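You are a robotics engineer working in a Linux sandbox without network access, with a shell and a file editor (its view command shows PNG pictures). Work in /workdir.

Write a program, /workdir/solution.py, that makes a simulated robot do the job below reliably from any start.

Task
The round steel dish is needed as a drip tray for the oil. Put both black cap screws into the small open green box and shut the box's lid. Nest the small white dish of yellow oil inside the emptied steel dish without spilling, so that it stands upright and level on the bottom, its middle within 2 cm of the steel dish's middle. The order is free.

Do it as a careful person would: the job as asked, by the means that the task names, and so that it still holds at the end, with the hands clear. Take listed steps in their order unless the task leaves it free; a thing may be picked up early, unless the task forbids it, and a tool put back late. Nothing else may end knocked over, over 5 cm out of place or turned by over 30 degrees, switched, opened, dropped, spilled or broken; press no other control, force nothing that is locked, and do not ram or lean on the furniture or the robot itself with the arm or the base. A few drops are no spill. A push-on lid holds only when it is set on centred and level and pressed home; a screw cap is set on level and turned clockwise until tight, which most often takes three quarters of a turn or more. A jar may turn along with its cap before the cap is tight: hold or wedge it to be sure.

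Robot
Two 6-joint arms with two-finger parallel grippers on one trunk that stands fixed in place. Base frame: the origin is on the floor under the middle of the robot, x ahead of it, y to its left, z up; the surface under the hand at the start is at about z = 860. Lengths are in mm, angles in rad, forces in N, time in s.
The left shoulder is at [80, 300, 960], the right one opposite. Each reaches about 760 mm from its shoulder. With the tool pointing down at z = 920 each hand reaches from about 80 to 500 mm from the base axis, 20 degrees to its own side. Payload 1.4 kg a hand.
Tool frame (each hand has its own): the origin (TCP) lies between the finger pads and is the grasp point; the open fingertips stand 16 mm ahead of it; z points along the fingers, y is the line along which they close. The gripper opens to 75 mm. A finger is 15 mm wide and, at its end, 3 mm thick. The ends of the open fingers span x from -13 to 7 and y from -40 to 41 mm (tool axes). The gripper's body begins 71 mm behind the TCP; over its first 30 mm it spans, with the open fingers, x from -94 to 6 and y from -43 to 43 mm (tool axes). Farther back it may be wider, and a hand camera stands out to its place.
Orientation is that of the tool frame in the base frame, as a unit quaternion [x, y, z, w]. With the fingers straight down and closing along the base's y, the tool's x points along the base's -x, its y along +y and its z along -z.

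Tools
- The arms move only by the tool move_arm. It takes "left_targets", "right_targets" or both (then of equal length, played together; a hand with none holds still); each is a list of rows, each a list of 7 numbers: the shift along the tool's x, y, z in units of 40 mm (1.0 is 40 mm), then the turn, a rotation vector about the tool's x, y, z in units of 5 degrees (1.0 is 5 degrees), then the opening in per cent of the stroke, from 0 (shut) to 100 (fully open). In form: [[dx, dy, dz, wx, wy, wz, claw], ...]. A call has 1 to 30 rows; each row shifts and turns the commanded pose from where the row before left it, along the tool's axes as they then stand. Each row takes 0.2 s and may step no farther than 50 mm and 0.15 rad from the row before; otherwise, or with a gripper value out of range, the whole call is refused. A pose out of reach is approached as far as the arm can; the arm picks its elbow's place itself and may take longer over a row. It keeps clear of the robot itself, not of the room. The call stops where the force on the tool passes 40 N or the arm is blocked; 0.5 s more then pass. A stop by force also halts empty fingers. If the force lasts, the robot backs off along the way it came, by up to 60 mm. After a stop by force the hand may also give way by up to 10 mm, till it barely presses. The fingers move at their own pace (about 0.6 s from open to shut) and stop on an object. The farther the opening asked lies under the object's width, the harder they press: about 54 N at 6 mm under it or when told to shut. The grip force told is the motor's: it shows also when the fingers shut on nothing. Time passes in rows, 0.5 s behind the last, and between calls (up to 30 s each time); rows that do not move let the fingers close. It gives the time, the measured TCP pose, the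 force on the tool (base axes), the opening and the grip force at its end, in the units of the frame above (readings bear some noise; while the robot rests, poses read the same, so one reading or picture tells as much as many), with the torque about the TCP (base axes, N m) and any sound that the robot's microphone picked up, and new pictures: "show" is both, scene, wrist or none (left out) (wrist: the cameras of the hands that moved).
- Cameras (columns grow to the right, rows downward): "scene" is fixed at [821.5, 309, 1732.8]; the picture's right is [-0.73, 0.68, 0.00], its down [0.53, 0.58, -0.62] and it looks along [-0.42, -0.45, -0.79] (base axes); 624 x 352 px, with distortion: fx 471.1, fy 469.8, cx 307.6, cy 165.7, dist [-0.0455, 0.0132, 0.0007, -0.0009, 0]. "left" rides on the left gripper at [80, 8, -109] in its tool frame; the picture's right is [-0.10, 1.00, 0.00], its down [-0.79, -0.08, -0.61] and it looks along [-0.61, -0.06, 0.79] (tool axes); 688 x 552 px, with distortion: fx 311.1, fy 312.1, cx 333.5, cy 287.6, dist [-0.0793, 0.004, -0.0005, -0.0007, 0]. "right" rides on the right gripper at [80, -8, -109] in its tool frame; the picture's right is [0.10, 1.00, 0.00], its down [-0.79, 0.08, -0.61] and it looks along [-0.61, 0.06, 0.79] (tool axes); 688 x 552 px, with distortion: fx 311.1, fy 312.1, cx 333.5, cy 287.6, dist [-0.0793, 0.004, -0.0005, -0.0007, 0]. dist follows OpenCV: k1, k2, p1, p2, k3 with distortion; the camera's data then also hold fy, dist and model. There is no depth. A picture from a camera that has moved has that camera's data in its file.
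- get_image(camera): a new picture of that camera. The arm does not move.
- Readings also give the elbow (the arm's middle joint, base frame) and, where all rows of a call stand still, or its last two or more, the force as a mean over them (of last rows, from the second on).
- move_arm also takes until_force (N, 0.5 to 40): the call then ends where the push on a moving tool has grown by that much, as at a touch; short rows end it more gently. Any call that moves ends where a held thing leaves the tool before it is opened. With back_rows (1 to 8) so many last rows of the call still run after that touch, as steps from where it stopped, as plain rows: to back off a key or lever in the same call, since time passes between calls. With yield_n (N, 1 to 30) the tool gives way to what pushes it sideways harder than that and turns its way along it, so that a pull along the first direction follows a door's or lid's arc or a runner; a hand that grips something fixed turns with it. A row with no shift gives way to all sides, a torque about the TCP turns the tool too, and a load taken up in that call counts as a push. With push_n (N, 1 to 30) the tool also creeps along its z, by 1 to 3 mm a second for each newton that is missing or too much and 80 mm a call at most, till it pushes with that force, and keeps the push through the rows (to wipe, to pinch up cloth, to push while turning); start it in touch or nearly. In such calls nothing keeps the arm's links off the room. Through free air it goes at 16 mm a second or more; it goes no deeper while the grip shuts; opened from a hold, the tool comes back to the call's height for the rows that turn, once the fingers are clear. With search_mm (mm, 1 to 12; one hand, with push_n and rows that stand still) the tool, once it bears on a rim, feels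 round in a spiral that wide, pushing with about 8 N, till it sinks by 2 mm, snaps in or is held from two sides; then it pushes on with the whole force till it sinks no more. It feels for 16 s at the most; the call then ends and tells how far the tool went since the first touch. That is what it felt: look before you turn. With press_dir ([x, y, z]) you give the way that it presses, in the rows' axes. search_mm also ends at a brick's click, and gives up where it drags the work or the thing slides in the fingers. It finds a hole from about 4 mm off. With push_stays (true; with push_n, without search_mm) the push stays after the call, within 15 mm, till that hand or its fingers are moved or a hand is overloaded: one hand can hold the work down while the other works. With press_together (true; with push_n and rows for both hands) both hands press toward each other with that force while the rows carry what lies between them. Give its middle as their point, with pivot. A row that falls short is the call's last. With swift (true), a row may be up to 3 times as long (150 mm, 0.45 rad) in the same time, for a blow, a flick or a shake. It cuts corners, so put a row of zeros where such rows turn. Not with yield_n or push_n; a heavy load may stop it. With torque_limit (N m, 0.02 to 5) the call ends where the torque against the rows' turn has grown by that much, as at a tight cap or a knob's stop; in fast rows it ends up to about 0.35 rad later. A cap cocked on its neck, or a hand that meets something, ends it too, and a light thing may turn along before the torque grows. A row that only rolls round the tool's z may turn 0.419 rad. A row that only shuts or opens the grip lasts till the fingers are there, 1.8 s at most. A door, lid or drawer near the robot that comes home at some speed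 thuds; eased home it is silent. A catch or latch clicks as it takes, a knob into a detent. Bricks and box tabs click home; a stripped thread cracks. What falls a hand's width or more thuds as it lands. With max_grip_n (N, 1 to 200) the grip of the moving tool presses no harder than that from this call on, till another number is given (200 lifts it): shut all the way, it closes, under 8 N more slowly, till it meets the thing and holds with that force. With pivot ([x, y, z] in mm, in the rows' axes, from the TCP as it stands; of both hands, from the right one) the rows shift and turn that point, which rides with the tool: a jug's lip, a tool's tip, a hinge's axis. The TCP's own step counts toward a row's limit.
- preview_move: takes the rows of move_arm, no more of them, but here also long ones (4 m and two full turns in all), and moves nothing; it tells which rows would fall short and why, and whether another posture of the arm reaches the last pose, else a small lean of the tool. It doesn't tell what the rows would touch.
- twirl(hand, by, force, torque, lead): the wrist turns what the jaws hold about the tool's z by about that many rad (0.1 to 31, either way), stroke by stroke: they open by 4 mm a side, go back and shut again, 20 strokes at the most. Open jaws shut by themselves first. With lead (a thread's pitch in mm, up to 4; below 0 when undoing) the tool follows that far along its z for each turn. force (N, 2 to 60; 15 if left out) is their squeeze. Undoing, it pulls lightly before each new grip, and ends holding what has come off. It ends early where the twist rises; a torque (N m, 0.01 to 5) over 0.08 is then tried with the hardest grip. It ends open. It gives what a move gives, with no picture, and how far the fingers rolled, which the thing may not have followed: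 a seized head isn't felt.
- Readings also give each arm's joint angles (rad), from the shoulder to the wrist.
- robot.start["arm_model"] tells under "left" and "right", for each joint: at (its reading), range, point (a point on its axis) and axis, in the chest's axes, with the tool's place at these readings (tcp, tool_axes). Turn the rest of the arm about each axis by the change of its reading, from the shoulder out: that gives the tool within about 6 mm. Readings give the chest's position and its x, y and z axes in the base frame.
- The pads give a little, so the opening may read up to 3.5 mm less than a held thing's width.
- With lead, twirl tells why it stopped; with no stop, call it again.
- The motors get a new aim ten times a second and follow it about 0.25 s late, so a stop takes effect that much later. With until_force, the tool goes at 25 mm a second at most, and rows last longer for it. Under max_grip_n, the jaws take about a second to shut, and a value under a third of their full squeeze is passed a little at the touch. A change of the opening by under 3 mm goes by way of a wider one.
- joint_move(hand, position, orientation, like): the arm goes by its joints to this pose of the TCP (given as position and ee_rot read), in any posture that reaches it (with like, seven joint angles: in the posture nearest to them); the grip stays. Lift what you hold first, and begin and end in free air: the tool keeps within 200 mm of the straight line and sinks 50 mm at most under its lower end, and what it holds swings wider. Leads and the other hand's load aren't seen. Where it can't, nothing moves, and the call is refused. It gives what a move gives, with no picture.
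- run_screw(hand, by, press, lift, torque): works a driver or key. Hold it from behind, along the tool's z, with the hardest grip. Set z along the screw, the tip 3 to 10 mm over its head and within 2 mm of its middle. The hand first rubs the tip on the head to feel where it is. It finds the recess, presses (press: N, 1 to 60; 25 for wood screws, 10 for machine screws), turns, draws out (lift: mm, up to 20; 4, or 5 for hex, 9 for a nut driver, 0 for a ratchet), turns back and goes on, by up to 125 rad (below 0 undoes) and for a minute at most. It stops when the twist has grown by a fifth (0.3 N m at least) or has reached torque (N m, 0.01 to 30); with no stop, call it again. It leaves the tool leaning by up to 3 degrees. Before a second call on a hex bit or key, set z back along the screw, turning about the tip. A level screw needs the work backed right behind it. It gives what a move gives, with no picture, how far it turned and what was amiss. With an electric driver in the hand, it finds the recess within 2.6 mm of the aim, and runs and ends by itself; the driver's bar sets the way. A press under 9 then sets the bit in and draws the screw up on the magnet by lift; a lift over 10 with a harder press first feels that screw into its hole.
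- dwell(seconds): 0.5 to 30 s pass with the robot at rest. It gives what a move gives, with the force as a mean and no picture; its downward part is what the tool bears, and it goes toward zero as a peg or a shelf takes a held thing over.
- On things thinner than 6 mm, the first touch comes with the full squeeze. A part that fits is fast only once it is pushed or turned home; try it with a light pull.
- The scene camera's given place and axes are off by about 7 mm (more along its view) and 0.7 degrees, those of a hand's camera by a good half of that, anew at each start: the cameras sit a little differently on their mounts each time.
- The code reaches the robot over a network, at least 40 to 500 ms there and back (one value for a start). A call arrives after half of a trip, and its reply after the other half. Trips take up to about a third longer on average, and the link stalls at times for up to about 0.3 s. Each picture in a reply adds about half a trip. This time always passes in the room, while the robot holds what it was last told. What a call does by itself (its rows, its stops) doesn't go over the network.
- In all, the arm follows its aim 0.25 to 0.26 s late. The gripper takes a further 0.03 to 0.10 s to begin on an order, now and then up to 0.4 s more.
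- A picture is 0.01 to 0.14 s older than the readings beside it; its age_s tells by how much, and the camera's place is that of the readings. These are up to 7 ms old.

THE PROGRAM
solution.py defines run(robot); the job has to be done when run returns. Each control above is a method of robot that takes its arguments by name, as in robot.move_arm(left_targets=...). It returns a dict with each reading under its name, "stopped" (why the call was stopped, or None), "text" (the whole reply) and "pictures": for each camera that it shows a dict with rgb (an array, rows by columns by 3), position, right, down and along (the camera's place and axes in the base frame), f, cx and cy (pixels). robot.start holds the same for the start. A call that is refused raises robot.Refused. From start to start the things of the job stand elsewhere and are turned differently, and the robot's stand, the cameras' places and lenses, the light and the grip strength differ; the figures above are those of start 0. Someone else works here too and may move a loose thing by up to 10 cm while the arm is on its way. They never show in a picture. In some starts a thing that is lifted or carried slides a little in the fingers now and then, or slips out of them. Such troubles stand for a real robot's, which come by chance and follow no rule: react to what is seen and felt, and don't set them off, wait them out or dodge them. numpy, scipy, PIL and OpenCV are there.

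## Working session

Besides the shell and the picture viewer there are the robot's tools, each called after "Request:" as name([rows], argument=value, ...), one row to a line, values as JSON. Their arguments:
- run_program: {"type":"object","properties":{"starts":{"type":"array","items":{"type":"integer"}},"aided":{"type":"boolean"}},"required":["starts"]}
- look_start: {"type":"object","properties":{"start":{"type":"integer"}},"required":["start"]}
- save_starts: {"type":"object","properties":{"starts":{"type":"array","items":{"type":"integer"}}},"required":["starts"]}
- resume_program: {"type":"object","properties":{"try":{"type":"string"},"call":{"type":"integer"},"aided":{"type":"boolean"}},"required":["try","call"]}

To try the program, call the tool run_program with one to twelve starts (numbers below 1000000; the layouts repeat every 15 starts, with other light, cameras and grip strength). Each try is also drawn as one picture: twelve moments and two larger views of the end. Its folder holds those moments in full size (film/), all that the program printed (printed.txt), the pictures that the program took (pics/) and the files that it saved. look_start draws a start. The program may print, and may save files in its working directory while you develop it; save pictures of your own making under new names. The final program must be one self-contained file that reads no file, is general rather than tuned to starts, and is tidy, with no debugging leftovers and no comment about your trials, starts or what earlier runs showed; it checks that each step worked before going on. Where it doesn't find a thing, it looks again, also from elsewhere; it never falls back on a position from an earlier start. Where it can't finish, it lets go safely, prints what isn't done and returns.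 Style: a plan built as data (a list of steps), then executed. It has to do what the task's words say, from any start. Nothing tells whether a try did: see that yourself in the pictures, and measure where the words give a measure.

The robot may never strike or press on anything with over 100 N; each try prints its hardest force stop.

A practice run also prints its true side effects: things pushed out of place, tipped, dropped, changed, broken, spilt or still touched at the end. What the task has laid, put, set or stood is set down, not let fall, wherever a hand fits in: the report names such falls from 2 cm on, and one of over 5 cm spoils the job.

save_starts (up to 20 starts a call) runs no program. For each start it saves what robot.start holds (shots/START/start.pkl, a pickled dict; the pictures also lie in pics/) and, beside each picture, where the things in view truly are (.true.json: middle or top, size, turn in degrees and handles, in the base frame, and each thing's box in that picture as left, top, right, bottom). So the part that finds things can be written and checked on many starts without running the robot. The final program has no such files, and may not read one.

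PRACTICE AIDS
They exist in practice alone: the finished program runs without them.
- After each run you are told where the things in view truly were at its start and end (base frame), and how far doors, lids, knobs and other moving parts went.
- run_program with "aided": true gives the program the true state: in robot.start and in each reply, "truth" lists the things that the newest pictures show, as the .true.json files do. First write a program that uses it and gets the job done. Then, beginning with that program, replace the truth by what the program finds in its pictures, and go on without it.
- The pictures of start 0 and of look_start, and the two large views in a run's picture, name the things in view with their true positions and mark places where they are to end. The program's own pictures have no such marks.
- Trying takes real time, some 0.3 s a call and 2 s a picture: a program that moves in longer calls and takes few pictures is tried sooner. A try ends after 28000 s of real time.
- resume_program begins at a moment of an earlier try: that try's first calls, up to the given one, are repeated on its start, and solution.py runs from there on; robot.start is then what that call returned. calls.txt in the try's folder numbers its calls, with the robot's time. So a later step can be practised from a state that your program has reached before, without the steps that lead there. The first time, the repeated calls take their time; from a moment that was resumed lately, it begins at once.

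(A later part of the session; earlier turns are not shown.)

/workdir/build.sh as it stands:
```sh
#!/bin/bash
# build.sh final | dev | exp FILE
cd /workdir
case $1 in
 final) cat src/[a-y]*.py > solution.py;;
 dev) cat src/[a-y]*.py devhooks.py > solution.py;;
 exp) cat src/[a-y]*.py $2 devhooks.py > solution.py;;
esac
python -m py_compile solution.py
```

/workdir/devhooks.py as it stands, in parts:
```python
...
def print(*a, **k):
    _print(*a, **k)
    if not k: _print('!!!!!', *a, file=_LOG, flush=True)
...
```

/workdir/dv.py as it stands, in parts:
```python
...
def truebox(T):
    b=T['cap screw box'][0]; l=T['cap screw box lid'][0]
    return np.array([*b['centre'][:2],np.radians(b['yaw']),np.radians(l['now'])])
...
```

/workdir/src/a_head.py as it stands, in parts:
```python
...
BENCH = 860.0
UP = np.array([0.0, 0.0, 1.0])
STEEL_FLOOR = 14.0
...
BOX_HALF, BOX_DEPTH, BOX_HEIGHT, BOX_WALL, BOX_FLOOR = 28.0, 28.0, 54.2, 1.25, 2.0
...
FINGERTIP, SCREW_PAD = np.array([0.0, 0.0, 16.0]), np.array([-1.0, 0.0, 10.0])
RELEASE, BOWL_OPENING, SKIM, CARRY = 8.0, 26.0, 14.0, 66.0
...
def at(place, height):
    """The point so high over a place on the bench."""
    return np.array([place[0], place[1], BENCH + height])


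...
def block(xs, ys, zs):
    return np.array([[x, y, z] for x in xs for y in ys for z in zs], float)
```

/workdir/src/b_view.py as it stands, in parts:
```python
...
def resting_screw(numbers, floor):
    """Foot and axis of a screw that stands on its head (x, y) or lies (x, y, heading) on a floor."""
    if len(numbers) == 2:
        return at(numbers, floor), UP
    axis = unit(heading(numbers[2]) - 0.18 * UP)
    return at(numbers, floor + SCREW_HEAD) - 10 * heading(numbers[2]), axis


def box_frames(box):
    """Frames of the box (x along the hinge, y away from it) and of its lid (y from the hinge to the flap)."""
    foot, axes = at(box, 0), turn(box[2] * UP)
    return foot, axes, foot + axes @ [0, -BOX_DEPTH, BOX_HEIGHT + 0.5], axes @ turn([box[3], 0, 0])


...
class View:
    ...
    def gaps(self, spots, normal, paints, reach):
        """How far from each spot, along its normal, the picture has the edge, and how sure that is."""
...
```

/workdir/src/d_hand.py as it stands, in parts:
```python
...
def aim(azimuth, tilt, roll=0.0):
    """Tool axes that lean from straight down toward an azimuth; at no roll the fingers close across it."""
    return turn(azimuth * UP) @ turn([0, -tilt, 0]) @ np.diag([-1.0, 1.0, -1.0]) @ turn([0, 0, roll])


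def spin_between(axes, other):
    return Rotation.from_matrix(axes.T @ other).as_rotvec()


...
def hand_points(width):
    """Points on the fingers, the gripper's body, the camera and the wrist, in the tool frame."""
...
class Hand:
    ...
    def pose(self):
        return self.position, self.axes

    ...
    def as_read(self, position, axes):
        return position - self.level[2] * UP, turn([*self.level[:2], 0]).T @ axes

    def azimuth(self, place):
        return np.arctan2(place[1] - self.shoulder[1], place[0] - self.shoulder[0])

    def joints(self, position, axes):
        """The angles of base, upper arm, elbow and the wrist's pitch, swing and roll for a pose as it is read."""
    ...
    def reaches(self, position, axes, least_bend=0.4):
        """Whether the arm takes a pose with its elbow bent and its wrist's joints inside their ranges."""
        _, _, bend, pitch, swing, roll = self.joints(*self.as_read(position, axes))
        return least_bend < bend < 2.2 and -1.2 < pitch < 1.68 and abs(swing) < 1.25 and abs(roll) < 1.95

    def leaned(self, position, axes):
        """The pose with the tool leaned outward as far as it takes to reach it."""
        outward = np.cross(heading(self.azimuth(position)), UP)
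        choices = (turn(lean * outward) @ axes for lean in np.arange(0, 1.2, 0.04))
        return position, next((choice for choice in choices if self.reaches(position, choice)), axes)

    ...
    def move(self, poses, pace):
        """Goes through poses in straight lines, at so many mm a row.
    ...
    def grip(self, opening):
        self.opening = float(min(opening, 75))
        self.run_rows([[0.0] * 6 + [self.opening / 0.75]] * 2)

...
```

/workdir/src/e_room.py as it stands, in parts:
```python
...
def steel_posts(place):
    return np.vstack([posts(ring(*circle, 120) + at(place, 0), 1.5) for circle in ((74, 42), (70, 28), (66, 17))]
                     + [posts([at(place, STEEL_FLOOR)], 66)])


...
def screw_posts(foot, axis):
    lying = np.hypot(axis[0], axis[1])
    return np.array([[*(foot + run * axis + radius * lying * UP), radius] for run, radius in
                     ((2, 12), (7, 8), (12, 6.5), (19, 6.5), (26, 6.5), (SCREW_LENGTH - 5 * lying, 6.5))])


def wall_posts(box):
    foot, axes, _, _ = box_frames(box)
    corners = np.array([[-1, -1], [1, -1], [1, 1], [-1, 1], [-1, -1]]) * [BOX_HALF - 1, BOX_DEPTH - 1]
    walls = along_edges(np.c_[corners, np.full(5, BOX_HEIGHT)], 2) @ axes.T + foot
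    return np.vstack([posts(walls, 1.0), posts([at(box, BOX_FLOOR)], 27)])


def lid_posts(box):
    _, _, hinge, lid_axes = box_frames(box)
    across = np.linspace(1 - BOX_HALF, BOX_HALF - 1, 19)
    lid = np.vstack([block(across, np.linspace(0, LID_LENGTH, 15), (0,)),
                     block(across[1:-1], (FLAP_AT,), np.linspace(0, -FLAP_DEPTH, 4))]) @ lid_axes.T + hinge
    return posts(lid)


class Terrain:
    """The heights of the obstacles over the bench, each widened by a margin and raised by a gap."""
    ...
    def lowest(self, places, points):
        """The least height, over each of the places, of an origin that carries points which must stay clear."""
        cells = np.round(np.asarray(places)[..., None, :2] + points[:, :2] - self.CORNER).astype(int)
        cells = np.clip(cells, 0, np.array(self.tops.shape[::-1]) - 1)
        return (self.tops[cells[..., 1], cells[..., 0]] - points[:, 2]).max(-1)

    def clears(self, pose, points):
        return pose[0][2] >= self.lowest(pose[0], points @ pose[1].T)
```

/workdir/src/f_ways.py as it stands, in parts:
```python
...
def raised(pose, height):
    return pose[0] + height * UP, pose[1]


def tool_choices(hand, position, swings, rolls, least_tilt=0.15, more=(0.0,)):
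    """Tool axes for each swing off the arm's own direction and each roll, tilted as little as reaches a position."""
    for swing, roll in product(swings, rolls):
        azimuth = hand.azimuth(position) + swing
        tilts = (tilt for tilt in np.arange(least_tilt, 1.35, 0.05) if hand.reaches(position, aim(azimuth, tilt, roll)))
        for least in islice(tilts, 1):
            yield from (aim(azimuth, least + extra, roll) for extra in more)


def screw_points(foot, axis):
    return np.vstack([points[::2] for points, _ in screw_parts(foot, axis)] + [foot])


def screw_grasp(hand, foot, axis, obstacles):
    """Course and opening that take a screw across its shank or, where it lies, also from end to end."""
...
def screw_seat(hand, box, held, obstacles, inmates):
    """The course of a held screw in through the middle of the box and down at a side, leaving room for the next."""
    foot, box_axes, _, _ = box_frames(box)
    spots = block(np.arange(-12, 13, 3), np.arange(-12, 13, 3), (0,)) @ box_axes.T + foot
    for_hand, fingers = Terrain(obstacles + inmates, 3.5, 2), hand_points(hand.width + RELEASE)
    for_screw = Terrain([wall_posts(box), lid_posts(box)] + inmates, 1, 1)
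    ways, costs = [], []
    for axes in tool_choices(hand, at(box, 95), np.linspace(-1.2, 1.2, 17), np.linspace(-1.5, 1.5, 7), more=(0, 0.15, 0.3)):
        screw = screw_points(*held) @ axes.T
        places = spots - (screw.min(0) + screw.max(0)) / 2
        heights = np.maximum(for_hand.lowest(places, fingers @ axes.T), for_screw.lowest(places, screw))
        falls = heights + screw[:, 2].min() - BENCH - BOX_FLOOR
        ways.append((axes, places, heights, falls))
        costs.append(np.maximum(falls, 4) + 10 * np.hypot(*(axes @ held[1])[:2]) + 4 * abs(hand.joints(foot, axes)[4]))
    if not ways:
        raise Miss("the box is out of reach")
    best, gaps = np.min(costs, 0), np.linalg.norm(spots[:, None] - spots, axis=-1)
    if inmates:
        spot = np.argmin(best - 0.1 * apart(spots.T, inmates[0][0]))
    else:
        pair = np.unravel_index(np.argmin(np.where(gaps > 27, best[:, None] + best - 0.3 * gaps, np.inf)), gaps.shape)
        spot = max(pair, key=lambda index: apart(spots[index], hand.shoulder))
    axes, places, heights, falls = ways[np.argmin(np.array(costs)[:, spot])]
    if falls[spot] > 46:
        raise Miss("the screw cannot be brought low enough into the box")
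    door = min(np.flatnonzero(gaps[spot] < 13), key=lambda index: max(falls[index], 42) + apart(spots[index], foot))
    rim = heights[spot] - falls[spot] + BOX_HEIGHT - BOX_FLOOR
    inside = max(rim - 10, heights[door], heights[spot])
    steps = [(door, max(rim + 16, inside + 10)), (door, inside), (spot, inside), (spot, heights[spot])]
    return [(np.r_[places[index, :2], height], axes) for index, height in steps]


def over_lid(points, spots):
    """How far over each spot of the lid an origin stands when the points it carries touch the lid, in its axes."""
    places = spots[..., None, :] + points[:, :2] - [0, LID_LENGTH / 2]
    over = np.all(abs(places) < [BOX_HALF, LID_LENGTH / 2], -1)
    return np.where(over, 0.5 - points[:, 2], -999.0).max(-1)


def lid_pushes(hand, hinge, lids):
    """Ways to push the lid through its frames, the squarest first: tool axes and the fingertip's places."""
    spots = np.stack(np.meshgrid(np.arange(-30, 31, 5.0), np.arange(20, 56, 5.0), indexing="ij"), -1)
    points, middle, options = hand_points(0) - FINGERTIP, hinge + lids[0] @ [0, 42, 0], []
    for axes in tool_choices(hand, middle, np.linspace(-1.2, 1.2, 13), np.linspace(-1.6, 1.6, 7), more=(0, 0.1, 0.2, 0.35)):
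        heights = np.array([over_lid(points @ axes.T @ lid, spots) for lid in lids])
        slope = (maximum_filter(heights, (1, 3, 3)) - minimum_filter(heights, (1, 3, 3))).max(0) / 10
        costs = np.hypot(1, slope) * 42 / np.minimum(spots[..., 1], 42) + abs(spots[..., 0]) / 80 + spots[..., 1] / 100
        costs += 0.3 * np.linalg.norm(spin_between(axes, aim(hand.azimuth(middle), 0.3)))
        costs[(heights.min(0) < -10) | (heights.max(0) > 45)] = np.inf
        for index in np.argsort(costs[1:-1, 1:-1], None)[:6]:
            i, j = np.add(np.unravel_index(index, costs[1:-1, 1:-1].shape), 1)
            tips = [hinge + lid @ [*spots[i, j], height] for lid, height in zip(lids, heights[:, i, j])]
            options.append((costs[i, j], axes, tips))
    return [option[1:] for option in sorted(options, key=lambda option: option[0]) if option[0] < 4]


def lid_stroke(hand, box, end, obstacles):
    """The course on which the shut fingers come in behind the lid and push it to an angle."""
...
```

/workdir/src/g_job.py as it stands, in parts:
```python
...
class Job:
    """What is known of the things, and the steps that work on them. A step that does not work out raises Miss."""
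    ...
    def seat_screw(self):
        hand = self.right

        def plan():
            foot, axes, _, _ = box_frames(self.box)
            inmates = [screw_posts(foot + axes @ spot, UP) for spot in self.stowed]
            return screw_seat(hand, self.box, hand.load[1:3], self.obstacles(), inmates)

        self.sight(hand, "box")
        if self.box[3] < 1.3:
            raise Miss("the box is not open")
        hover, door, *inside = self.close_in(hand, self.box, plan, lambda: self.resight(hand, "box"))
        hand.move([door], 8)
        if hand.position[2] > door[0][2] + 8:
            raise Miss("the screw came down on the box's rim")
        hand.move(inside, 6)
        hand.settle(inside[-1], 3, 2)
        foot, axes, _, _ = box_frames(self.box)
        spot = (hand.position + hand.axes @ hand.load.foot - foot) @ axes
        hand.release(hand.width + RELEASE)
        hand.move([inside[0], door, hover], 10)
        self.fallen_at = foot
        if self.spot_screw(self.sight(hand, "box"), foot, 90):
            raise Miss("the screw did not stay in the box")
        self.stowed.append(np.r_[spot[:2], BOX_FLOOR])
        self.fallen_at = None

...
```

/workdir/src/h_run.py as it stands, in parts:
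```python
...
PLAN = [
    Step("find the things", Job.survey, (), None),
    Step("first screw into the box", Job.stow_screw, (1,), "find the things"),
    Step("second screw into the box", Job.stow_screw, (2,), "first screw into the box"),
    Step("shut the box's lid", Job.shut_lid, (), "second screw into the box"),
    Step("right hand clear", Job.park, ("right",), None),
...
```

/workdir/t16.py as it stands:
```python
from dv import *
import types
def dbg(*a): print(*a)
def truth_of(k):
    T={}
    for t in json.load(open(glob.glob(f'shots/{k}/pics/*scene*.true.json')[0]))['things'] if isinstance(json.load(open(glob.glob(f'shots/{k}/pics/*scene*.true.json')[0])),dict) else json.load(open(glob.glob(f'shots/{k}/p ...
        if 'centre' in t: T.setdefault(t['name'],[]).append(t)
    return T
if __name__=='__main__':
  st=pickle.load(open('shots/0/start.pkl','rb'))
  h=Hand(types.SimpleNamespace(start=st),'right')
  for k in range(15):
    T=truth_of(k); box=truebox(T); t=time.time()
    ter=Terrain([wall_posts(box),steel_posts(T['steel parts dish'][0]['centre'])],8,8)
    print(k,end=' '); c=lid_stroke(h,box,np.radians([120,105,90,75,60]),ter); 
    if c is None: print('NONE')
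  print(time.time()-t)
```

```bash
cd /workdir && cat > t28.py <<'E'
from t16 import *
from collections import Counter
st=pickle.load(open('shots/0/start.pkl','rb'))
class R: start=st
hand=Hand(R,'right'); steel=np.array([580.,0])
bad=pickle.load(open('bad4_3.pkl','rb'))+pickle.load(open('bad4_4.pkl','rb'))
for level,box in bad:
    hand.level=level; end=.75
    hinge, lids = box_frames(box)[2], [box_frames([*box[:3], angle])[3] for angle in np.linspace(box[3], end, 6)]
    pushes, points, walls = lid_pushes(hand, hinge, lids), hand_points(0), Terrain([wall_posts(box)], 4, 4)
    gap=8; around=Terrain([steel_posts(steel)],gap,gap); C=Counter(); bb=0
    for axes,tips in pushes:
        behind = tips[0] + gap * lids[0][:, 2]
        course = [(tip - axes @ FINGERTIP, axes) for tip in [behind - 40 * axes[:, 2], behind] + tips]
        r=''.join('R' if not hand.reaches(*p,.3) else 'A' if not around.clears(p,points) else 'W' if not walls.clears(p,points) else '.' for p in course)
        C[r]+=1
    print(np.degrees(level[:2]).round(), len(pushes), C.most_common(6))
E
python t28.py
```

```text
[ 6. -7.] 30 [('AAAAAAAA', 27), ('AAAAAA..', 2), ('AAAAA..A', 1)]
[ 2. -8.] 72 [('AAAAAAAA', 40), ('AAAA....', 6), ('AAA.....', 5), ('AAAA...A', 4), ('.RR.....', 2), ('AR......', 2)]
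[ 1. -7.] 27 [('AAAAAAAA', 21), ('ARAA....', 2), ('AAAA....', 1), ('AAAAA.AA', 1), ('AAAAA...', 1), ('AAAAA..A', 1)]
[ 2. -6.] 5 [('AAAAAAAA', 5)]
[-0. -1.] 34 [('AAAAAAAA', 25), ('AAA.....', 2), ('AAAAAAA.', 2), ('AAAA....', 1), ('AAAAA..A', 1), ('AAAAAA..', 1)]
[-1. -0.] 2 [('AAAAAAAA', 2)]
[-1.  0.] 31 [('AAAAAAAA', 28), ('AAAAAAA.', 3)]
[-1. -0.] 57 [('AAAAAAAA', 37), ('AAA.....', 4), ('AAAAAAA.', 4), ('A.......', 3), ('AA......', 2), ('AAAA...A', 2)]
[ 4. -6.] 53 [('AAAAAAAA', 36), ('AAAA....', 3), ('ARAA....', 2), ('AAA.....', 2), ('AAAAA.AA', 2), ('AAAA...A', 2)]
[ 7. -2.] 41 [('RRRRRRRR', 17), ('AAAAAAAA', 15), ('RRRAAAAR', 3), ('RRAAAAAR', 2), ('RRRAA.AR', 1), ('RRRA.AAR', 1)]
[4. 1.] 72 [('AAAAAAAA', 31), ('RRRRRRRR', 12), ('RRRR....', 4), ('AAA.....', 2), ('.RR.....', 2), ('AAAA....', 2)]
[ 0. -5.] 34 [('AAAAAAAA', 29), ('ARAAAAA.', 2), ('ARAAAA..', 1), ('AAAAAAA.', 1), ('ARRAA...', 1)]
[-1. -5.] 43 [('AAAAAAAA', 35), ('AAAAAA.A', 3), ('AAA.....', 2), ('AAAA....', 1), ('AAAAA..A', 1), ('AAAAAA..', 1)]
[-3. -0.] 33 [('AAAAAAAA', 28), ('AAAAAA.A', 2), ('ARAAAAA.', 1), ('AAAAAA..', 1), ('AAAAAAA.', 1)]
[ 2. -0.] 21 [('AAAAAAAA', 19), ('AAAAAA.A', 1), ('ARAAAAA.', 1)]
[-1.  3.] 0 []
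[2. 0.] 32 [('AAAAAAAA', 28), ('ARAAAAA.', 2), ('AAAAAAA.', 1), ('ARAAAAAA', 1)]
[1. 2.] 40 [('AAAAAAAA', 29), ('ARAAAAAA', 5), ('AAAAAAA.', 4), ('ARAAA...', 1), ('ARAAAA.A', 1)]
[-1. -5.] 49 [('AAAAAAAA', 35), ('AAAAAA..', 3), ('ARAAAAA.', 2), ('AAAAA.AA', 1), ('AAA.....', 1), ('AAAA....', 1)]
```

```bash
cd /workdir && cat > t29.py <<'E'
from t16 import *
from collections import Counter
st=pickle.load(open('shots/0/start.pkl','rb'))
class R: start=st
hand=Hand(R,'right'); steel=np.array([580.,0])
bad=pickle.load(open('bad4_3.pkl','rb'))+pickle.load(open('bad4_4.pkl','rb'))
def pushes2(hand,hinge,lids,swings,rolls,more,top,ymax,xmax,maxcost=4):
    spots = np.stack(np.meshgrid(np.arange(-xmax, xmax+1, 5.0), np.arange(20, ymax+1, 5.0), indexing="ij"), -1)
    points, middle, options = hand_points(0) - FINGERTIP, hinge + lids[0] @ [0, 42, 0], []
    for axes in tool_choices(hand, middle, swings, rolls, more=more):
        heights = np.array([over_lid(points @ axes.T @ lid, spots) for lid in lids])
        slope = (maximum_filter(heights, (1, 3, 3)) - minimum_filter(heights, (1, 3, 3))).max(0) / 10
        costs = np.hypot(1, slope) * 42 / np.minimum(spots[..., 1], 42) + abs(spots[..., 0]) / 80 + spots[..., 1] / 100
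        costs += 0.3 * np.linalg.norm(spin_between(axes, aim(hand.azimuth(middle), 0.3)))
        costs[(heights.min(0) < -10) | (heights.max(0) > 45)] = np.inf
        for index in np.argsort(costs[1:-1, 1:-1], None)[:top]:
            i, j = np.add(np.unravel_index(index, costs[1:-1, 1:-1].shape), 1)
            tips = [hinge + lid @ [*spots[i, j], height] for lid, height in zip(lids, heights[:, i, j])]
            options.append((costs[i, j], axes, tips,(*spots[i,j],heights[0,i,j])))
    return [option for option in sorted(options, key=lambda option: option[0]) if option[0] < maxcost]
def solve(box,gaps,**kw):
    end=.75
    hinge, lids = box_frames(box)[2], [box_frames([*box[:3], angle])[3] for angle in np.linspace(box[3], end, 6)]
    pushes, points, walls = pushes2(hand, hinge, lids,**kw), hand_points(0), Terrain([wall_posts(box)], 4, 4)
    for gap,bend in gaps:
      around=Terrain([steel_posts(steel)],gap,gap)
      for cost,axes,tips,sp in pushes:
        behind = tips[0] + max(gap,8) * lids[0][:, 2]
        course = [(tip - axes @ FINGERTIP, axes) for tip in [behind - 40 * axes[:, 2], behind] + tips]
        if all(hand.reaches(*p,bend) and around.clears(p,points) and walls.clears(p,points) for p in course):
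            q=np.degrees(hand.joints(*course[2]))
            return 'c%.1f g%d t%d s%d r%d (%d,%d,%d)'%(cost,gap,np.degrees(np.arccos(-axes[2,2])),q[4],q[5],*sp)
    return '--'
base=dict(swings=np.linspace(-1.2,1.2,13),rolls=np.linspace(-1.6,1.6,7),more=(0,.1,.2,.35),top=6,ymax=55,xmax=30)
V={'top30':dict(base,top=30),'fine':dict(base,swings=np.linspace(-1.2,0,13),rolls=np.linspace(-1.8,1.8,13),more=(0,.05,.1,.2)),
   'x35':dict(base,xmax=40,top=12),'y60':dict(base,ymax=60,top=30)}
for name in sys.argv[1:]:
    print(name)
    for level,box in bad:
        hand.level=level
        print('  ',solve(box,((8,.3),(3,.2)),**V[name]),flush=True)
E
(python t29.py top30 x35 > o3.txt & python t29.py fine y60 > o4.txt; wait; paste o3.txt o4.txt | column -t -s$'\t')
```

```text
bash: column: command not found
```

```bash
cd /workdir && paste o3.txt o4.txt | expand -t 45
```

```text
top30                                        fine
   --                                           c3.0 g8 t83 s-42 r-45 (25,45,11)
   c2.9 g8 t83 s-49 r-83 (20,50,16)             c2.7 g8 t80 s-42 r-42 (25,45,12)
   --                                           c2.7 g8 t83 s-42 r-45 (25,45,11)
   --                                           --
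   --                                           c2.7 g8 t77 s-41 r-40 (25,45,12)
   --                                           --
   --                                           c3.0 g8 t77 s-41 r-40 (25,45,12)
   c2.6 g3 t77 s-46 r-16 (20,45,12)             c2.6 g8 t77 s-46 r-20 (20,45,12)
   c3.1 g3 t83 s-34 r-25 (25,50,10)             c2.7 g8 t77 s-41 r-40 (25,45,12)
   --                                           c3.3 g8 t80 s-41 r-42 (25,45,14)
   c3.0 g8 t77 s-46 r-16 (25,40,8)              c2.9 g8 t80 s-47 r-23 (25,45,11)
   --                                           c3.0 g8 t80 s-41 r-42 (20,45,21)
   --                                           c2.7 g8 t77 s-41 r-40 (25,45,11)
   --                                           c2.8 g8 t83 s-43 r-62 (25,45,12)
   --                                           c3.0 g8 t77 s-40 r-23 (25,45,11)
   --                                           --
   --                                           c3.0 g8 t77 s-41 r-40 (25,45,12)
   --                                           c2.8 g8 t88 s-43 r-50 (25,45,11)
   c3.1 g3 t83 s-34 r-25 (25,50,14)             c2.7 g8 t80 s-42 r-42 (25,45,12)
x35                                          y60
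   --                                           --
   c2.9 g8 t83 s-49 r-83 (20,50,16)             c2.9 g8 t83 s-49 r-83 (20,50,16)
   --                                           --
   --                                           --
   --                                           --
   --                                           --
   --                                           --
   c2.6 g3 t77 s-46 r-16 (20,45,12)             c2.6 g3 t77 s-46 r-16 (20,45,12)
   c3.1 g3 t83 s-34 r-25 (25,50,10)             c3.1 g3 t83 s-34 r-25 (25,50,10)
   --                                           --
   c3.0 g8 t77 s-46 r-16 (25,40,8)              c3.0 g8 t77 s-46 r-16 (25,40,8)
   --                                           --
   --                                           --
   --                                           --
   --                                           --
   --                                           --
   --                                           --
   --                                           --
   c3.1 g3 t83 s-34 r-25 (25,50,14)             c3.1 g3 t83 s-34 r-25 (25,50,14)
```

```bash
cd /workdir && python - <<'E'
import re
p='src/f_ways.py'; s=open(p).read()
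s=s.replace("np.arange(least_tilt, 1.35, 0.05)","np.arange(least_tilt, 1.5, 0.05)")
s=s.replace('''def lid_pushes(hand, hinge, lids):''','''def lid_pushes(hand, hinge, lids, fineness):''')
s=s.replace('''    for axes in tool_choices(hand, middle, np.linspace(-1.2, 1.2, 13), np.linspace(-1.6, 1.6, 7), more=(0, 0.1, 0.2, 0.35)):
''','''    swings, rolls = np.linspace(-1.2, 1.2, 1 + 12 * fineness), np.linspace(-1.6, 1.6, 1 + 6 * fineness)
    for axes in tool_choices(hand, middle, swings, rolls, more=(0, 0.1 / fineness, 0.2 / fineness, 0.35 / fineness)):
''')
s=s.replace('''    pushes, points, walls = lid_pushes(hand, hinge, lids), hand_points(0), Terrain([wall_posts(box)], 4, 4)
    for gap, least_bend in ((14, 0.4), (8, 0.3)):
        around = Terrain(obstacles, gap, gap)
        for axes, tips in pushes:
''','''    points, walls = hand_points(0), Terrain([wall_posts(box)], 4, 4)
    for gap, least_bend, fineness in ((14, 0.4, 1), (8, 0.3, 2), (5, 0.2, 3)):
        around = Terrain(obstacles, gap, gap)
        for axes, tips in lid_pushes(hand, hinge, lids, fineness):
''')
open(p,'w').write(s)
E
./build.sh dev
cat > t30.py <<'E'
from t16 import *
st=pickle.load(open('shots/0/start.pkl','rb'))
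class R: start=st
hand=Hand(R,'right'); steel=np.array([580.,0])
bad=pickle.load(open(sys.argv[1],'rb'))
for level,box in bad:
    hand.level=level; t=time.time()
    try:
        c=lid_stroke(hand,box,.75,[steel_posts(steel)]); _,_,h,L=box_frames(box); s=(c[2][0]+c[2][1]@FINGERTIP-h)@L; q=np.degrees(hand.joints(*hand.as_read(*c[1])))
        print('t%d s%d r%d bend%d (%d,%d,%d)'%(np.degrees(np.arccos(-c[0][1][2,2])),q[4],q[5],q[2],*s),'%.1fs'%(time.time()-t))
    except Miss: print('--','%.1fs'%(time.time()-t))
E
(python t30.py bad4_3.pkl > o3.txt & python t30.py bad4_4.pkl > o4.txt; wait; cat o3.txt o4.txt)
```

```text
t85 s-49 r-59 bend17 (20,45,16) 13.4s
t85 s-49 r-53 bend25 (24,45,9) 3.1s
t83 s-41 r-36 bend31 (25,44,11) 13.4s
t83 s-47 r-22 bend16 (25,49,10) 35.6s
t77 s-40 r-34 bend18 (24,45,12) 13.5s
t83 s-48 r-36 bend20 (24,40,11) 13.4s
t80 s-47 r-18 bend19 (24,49,7) 14.6s
t80 s-48 r-33 bend25 (25,44,8) 20.4s
t85 s-49 r-57 bend18 (15,45,20) 19.2s
t83 s-50 r-45 bend20 (24,45,10) 15.9s
t83 s-49 r-43 bend19 (20,40,17) 19.8s
t88 s-49 r-57 bend17 (20,45,17) 13.6s
t85 s-48 r-52 bend23 (15,44,18) 14.0s
t80 s-46 r-15 bend18 (24,50,7) 13.6s
t83 s-49 r-40 bend18 (25,45,11) 13.8s
t82 s-47 r-22 bend21 (25,44,10) 36.0s
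t80 s-48 r-22 bend18 (24,44,8) 13.7s
t87 s-43 r-60 bend30 (25,45,12) 19.0s
t80 s-46 r-15 bend18 (20,45,13) 18.6s
```

```bash
cd /workdir && cat > t31.py <<'E'
from t16 import *
st=pickle.load(open('shots/0/start.pkl','rb'))
class R: start=st
hand=Hand(R,'right'); rng=np.random.default_rng(1)
hand.reading=dict(st); 
for k in map(int,sys.argv[2:]):
  T=truth_of(k); box0=truebox(T); steel=np.array(T['steel parts dish'][0]['centre'][:2]); out=[]
  screws=[np.array(t['centre'][:2]) for t in T['cap screw']]
  for i in range(int(sys.argv[1])):
    inm=[]; cell=[]
    for j,sc in enumerate(screws[:2]):
        lean=rng.normal(0,.04,2); hand.level=np.r_[lean,-160*lean[1]+rng.normal(0,3)]
        foot,axis=resting_screw(sc+rng.normal(0,5,2),STEEL_FLOOR)
        try: pose=screw_grasp(hand,foot,axis,[steel_posts(steel)])[1]
        except Miss: cell.append('G-'); continue
        held=(pose[1].T@(foot-pose[0]+rng.normal(0,1.5,3)),pose[1].T@axis)
        hand.reading['right_grip_width']=11.4
        box=box0+[rng.normal(3,6),rng.normal(0,6),rng.normal(0,.05),abs(rng.normal(0,.08))]
        try:
            c=screw_seat(hand,box,held,[steel_posts(steel),wall_posts(box),lid_posts(box)],inm); p,Rr=c[-1]
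            cell.append('%d'%(p[2]+(screw_points(*held)@Rr.T)[:,2].min()-862))
            inm=[screw_posts(at(p+Rr@held[0],BOX_FLOOR),UP)]
        except Miss as m: cell.append('--')
    out.append('/'.join(cell))
  print(k,' '.join(out),flush=True)
E
(python t31.py 20 9 4 > o3.txt & python t31.py 5 0 1 2 3 5 6 7 8 10 11 12 13 14 > o4.txt; wait; cat o3.txt o4.txt)
```

```text
9 --/-- 42/37 38/35 39/34 41/38 --/-- 39/37 --/40 42/34 38/36 41/38 43/34 37/35 43/40 45/35 33/35 45/35 44/33 31/39 45/38
4 13/6 8/21 14/19 13/28 11/16 10/16 11/22 5/16 10/18 10/19 7/15 9/11 10/8 7/20 12/20 9/14 9/12 8/5 14/17 12/15
0 6/2 5/2 1/2 1/3 8/1
1 12/1 3/4 7/3 5/1 4/8
2 6/6 7/5 6/1 14/2 7/6
3 1/2 4/3 1/2 2/3 4/3
5 2/3 3/6 4/1 5/5 5/2
6 13/17 9/15 8/17 13/12 8/13
7 1/4 1/2 4/2 1/3 3/1
8 4/2 4/4 1/1 6/8 3/2
10 4/4 3/3 3/3 2/1 4/7
11 1/2 3/5 4/3 1/2 1/1
12 1/6 8/9 3/3 23/2 29/7
13 10/14 6/9 2/2 5/10 8/11
14 2/3 6/9 1/7 6/2 1/9
```

```bash
cd /workdir && cat > t32.py <<'E'
from t16 import *
st=pickle.load(open('shots/0/start.pkl','rb'))
class R: start=st
hand=Hand(R,'right'); rng=np.random.default_rng(1)
hand.reading=dict(st); 
def seat(box,held,obstacles,swings,rolls,more):
    foot, box_axes, _, _ = box_frames(box)
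    spots = block(np.arange(-12, 13, 3), np.arange(-12, 13, 3), (0,)) @ box_axes.T + foot
    for_hand, fingers = Terrain(obstacles, 3.5, 2), hand_points(hand.width + RELEASE)
    for_screw = Terrain([wall_posts(box), lid_posts(box)], 1, 1); best=[]
    for axes in tool_choices(hand, at(box, 95), swings, rolls, more=more):
        screw = screw_points(*held) @ axes.T
        places = spots - (screw.min(0) + screw.max(0)) / 2
        heights = np.maximum(for_hand.lowest(places, fingers @ axes.T), for_screw.lowest(places, screw))
        falls = heights + screw[:, 2].min() - BENCH - BOX_FLOOR
        q=np.degrees(hand.joints(foot,axes))
        best.append((falls,np.degrees(np.arccos(-axes[2,2])),q[4],q[5]))
    F=np.array([b[0] for b in best]); i,j=np.unravel_index(F.argmin(),F.shape)
    return 'min %d med %d t%d s%d r%d'%(F.min(),np.median(F.min(0)),*best[i][1:])
k=9
T=truth_of(k); box0=truebox(T); steel=np.array(T['steel parts dish'][0]['centre'][:2]); print(box0,steel)
screws=[np.array(t['centre'][:2]) for t in T['cap screw']]
for i in range(6):
        sc=screws[i%2]
        lean=rng.normal(0,.04,2); hand.level=np.r_[lean,-160*lean[1]+rng.normal(0,3)]
        foot,axis=resting_screw(sc+rng.normal(0,5,2),STEEL_FLOOR)
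        pose=screw_grasp(hand,foot,axis,[steel_posts(steel)])[1]
        held=(pose[1].T@(foot-pose[0]+rng.normal(0,1.5,3)),pose[1].T@axis)
        hand.reading['right_grip_width']=11.4
        box=box0+[rng.normal(3,6),rng.normal(0,6),rng.normal(0,.05),abs(rng.normal(0,.08))]
        ob=[steel_posts(steel),wall_posts(box),lid_posts(box)]
        print('grasp tilt %d'%np.degrees(np.arccos(-pose[1][2,2])),'|',seat(box,held,ob,np.linspace(-1.2,1.2,17),np.linspace(-1.5,1.5,7),(0,.15,.3)),'|',seat(box,held,ob,np.linspace(-1.2,1.2,33),np.linspace(-1.8,1.8,19),(0,.1)),flush=True)
E
python t32.py
```

```text
[ 713.  -343.    -1.6    2.1] [ 580. -100.]
grasp tilt 31 | min 34 med 47 t65 s-46 r27 | min 32 med 44 t65 s-45 r38
grasp tilt 31 | min 33 med 42 t68 s-47 r25 | min 30 med 41 t63 s-43 r51
grasp tilt 34 | min 36 med 46 t63 s-31 r-39 | min 35 med 44 t63 s-31 r-50
grasp tilt 31 | min 37 med 45 t71 s-49 r22 | min 37 med 43 t71 s-49 r22
grasp tilt 31 | min 37 med 46 t60 s-29 r-38 | min 33 med 43 t68 s51 r-40
grasp tilt 28 | min 34 med 43 t65 s-46 r27 | min 31 med 41 t60 s-41 r53
```

```bash
cd /workdir && python - <<'E'
p='src/f_ways.py'; s=open(p).read()
old=s[s.index("    ways, costs = [], []"):s.index("    if not ways:")]
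new='''    swings, rolls, ways, costs = np.linspace(-1.2, 1.2, 17), np.linspace(-1.6, 1.6, 11), [], []
    for axes in tool_choices(hand, at(box, 95), swings, rolls, more=(0, 0.15, 0.3)):
        screw = screw_points(*held) @ axes.T
        places = spots - (screw.min(0) + screw.max(0)) / 2
        heights = np.maximum(for_hand.lowest(places, fingers @ axes.T), for_screw.lowest(places, screw))
        falls = heights + screw[:, 2].min() - BENCH - BOX_FLOOR
        ways.append((axes, places, heights, falls))
        awkward = 10 * np.hypot(*(axes @ held[1])[:2]) + 4 * abs(hand.joints(foot, axes)[4])
        costs.append(np.maximum(falls, 4) + 3 * np.maximum(falls - 38, 0) + awkward)
'''
s=s.replace(old,new)
s=s.replace("np.argmin(np.where(gaps > 27, best[:, None] + best - 0.3 * gaps, np.inf)), gaps.shape)","np.argmin(best[:, None] + best - 0.3 * gaps + 30 * (gaps < 27)), gaps.shape)")
s=s.replace("if falls[spot] > 46:","if falls[spot] > 49:")
open(p,'w').write(s)
p='src/g_job.py'; s=open(p).read()
s=s.replace("door[0][2] + 8:","door[0][2] + 10:")
open(p,'w').write(s)
E
./build.sh dev; (python t31.py 20 9 4 > o3.txt & python t31.py 5 0 1 2 3 5 6 7 8 10 11 12 13 14 > o4.txt; wait; cat o3.txt o4.txt)
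```

```text
9 32/30 40/37 34/32 31/33 37/34 40/37 32/33 41/32 43/35 35/34 33/37 36/32 37/38 35/38 29/33 35/34 39/32 32/32 37/36 37/37
4 11/13 8/21 12/17 11/19 12/12 6/16 9/28 12/16 10/17 4/14 9/14 11/11 5/8 5/17 10/15 9/14 6/12 4/5 15/13 11/13
0 4/1 4/11 1/3 1/2 4/3
1 2/1 3/1 6/5 6/1 1/3
2 12/3 7/2 6/3 15/2 9/6
3 1/4 2/6 3/4 1/3 1/2
5 2/3 1/9 3/3 2/12 3/2
6 15/17 11/15 11/17 15/15 9/14
7 1/4 4/2 1/2 1/4 1/1
8 1/4 1/4 1/1 4/6 3/2
10 3/4 8/4 3/3 1/1 1/2
11 2/2 8/3 1/2 1/2 1/1
12 22/1 11/4 19/3 27/1 27/3
13 7/15 8/8 7/2 6/7 3/3
14 4/1 11/9 6/11 8/3 1/9
```

```bash
cd /workdir && cat > e8.py <<'E'

# experiment: the first screw is let fall on purpose, to exercise the recovery
_pick = Job.pick_screw
_n = [0]
def pick_screw(self):
    _pick(self)
    _n[0] += 1
    if _n[0] == 1:
        hand = self.right
        seed = int(abs(self.robot.start['right_position'][0]) * 10) + int(abs(self.robot.start['left_position'][1]) * 10)
        share = (0.0, 0.0, 0.35, 0.6)[seed % 4]
        up = (15, 45, 70, 70)[seed % 4]
        hand.move([raised(hand.pose, up)], 12)
        p, R = hand.pose
        hand.move([hand.leaned(p + share * np.r_[self.box[:2] - p[:2], 0], R)], 20)
        print('DROP', share, up, hand.position)
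        load = hand.load; hand.load = None; hand.grip(30); hand.load = load; hand.grip(0)
Job.pick_screw = pick_screw
PLAN[:] = PLAN[:3]
E
./build.sh exp e8.py; cat dg.py
```

```text
"""Compact digest of dev runs."""
import sys,glob,re,numpy as np
for d in sorted(sum((glob.glob('runs/'+a) for a in sys.argv[1:]),[]),key=lambda d:(d[:8],int(d.split('start')[1]))):
    L=open(d+'/dbg.txt').read().split('\n'); out=[]; phase=''; last={}; held=None; lastw={}; pend=None
    for i,l in enumerate(L):
        if l.startswith('====='): phase=l.split()[1]
        m=re.match(r'\s+TRUE (.*?) \[(.*?)\] *(\S*) *(\S*) *(\S*)',l)
        if m:
            n=m[1]; c=np.array(eval(m[2])); 
            if n=='cap screw':
                if c[2]>884 and c[2]!=890: held=(c,m[4])
                if phase in('pick_screw','find_loose_screw') and c[2]<891 and i>8 and 'w 3' in ''.join(x for x in L[i:i+4] if x.startswith('#'))+'w 3'*0: out.append(f'[screw {c[0]:.0f},{c[1]:.0f},{c[2]:.0f} t{m[4]}]')
                if phase=='seat_screw' and c[2]<884 and m[4] not in('0','1'): out.append(f'[inbox z{c[2]:.0f} t{m[4]}]')
            elif n=='cap screw box lid':
                a=float(m[3] or m[4] or m[5])
                if n in last and abs(a-last[n])>3: out.append(f'lid{a:.0f}')
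                if n not in last or abs(a-last[n])>3: last[n]=a
            elif n in('cap screw box','steel parts dish'):
                v=np.r_[c,float(m[3])]
                if n in last and (np.linalg.norm(v[:3]-last[n][:3])>5 or abs(v[3]-last[n][3])>5 or float(m[4])>3): out.append(f'[{n[-4:].strip()} {phase} d{np.linalg.norm(v[:3]-last[n][:3]):.0f} y{v[3]-last[n][3]:.0f} t{m[4]}]'); last[n]=v
                last.setdefault(n,v)
            elif n.startswith('dish'):
                if phase in('seat_bowl',): out.append(f'b{c[2]-875:.0f}/{m[4]}')
                elif n in last and np.linalg.norm(c-last[n])>6: out.append(f'[bowl {phase} d{np.linalg.norm(c-last[n]):.0f}]')
                last[n]=c
        m=re.match(r'#\d+ t\S+ (\w) (\d+)r (\S+)mm .* w (\S+)(.*)',l)
        if m:
            w=float(m[4])
            if m[3]=='0.0' and phase=='seat_screw' and w>lastw.get(m[1],0)+4 and held is not None: out.append(f'fall{held[0][2]-878:.0f}/t{held[1]}')
            if m[3]=='0.0' and phase.startswith('pick') and w<15: out.append(f'w{w}')
            if 'stopped' in m[5]: out.append('STOP'+m[5][:70])
            elif 'heard' in m[5]: out.append(m[5].split('heard:')[1].strip()[:20])
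            lastw[m[1]]=w
        if 'NONE' in l and not ('find_screws' in l): out.append(l.split()[0]+l.split()[1][4:]+'NONE')
        m=re.match(r'\s+(screw_grasp|screw_seat|lid_stroke|bowl_pinch) .* tilt (\d+)(.*fall (\S+))?',l)
        if m: out.append('|'+{'screw_grasp':'G','screw_seat':'S','lid_stroke':'L','bowl_pinch':'P'}[m[1]]+m[2]+(f'f{float(m[4]):.0f}' if m[4] else ''))
        if l.startswith('!!!!!') and 'job is done' not in l: out.append('<<'+l[6:]+'>>')
        if l.startswith('Traceback'): out.append('CRASH')
    print(d[5:],' '.join(out))
```

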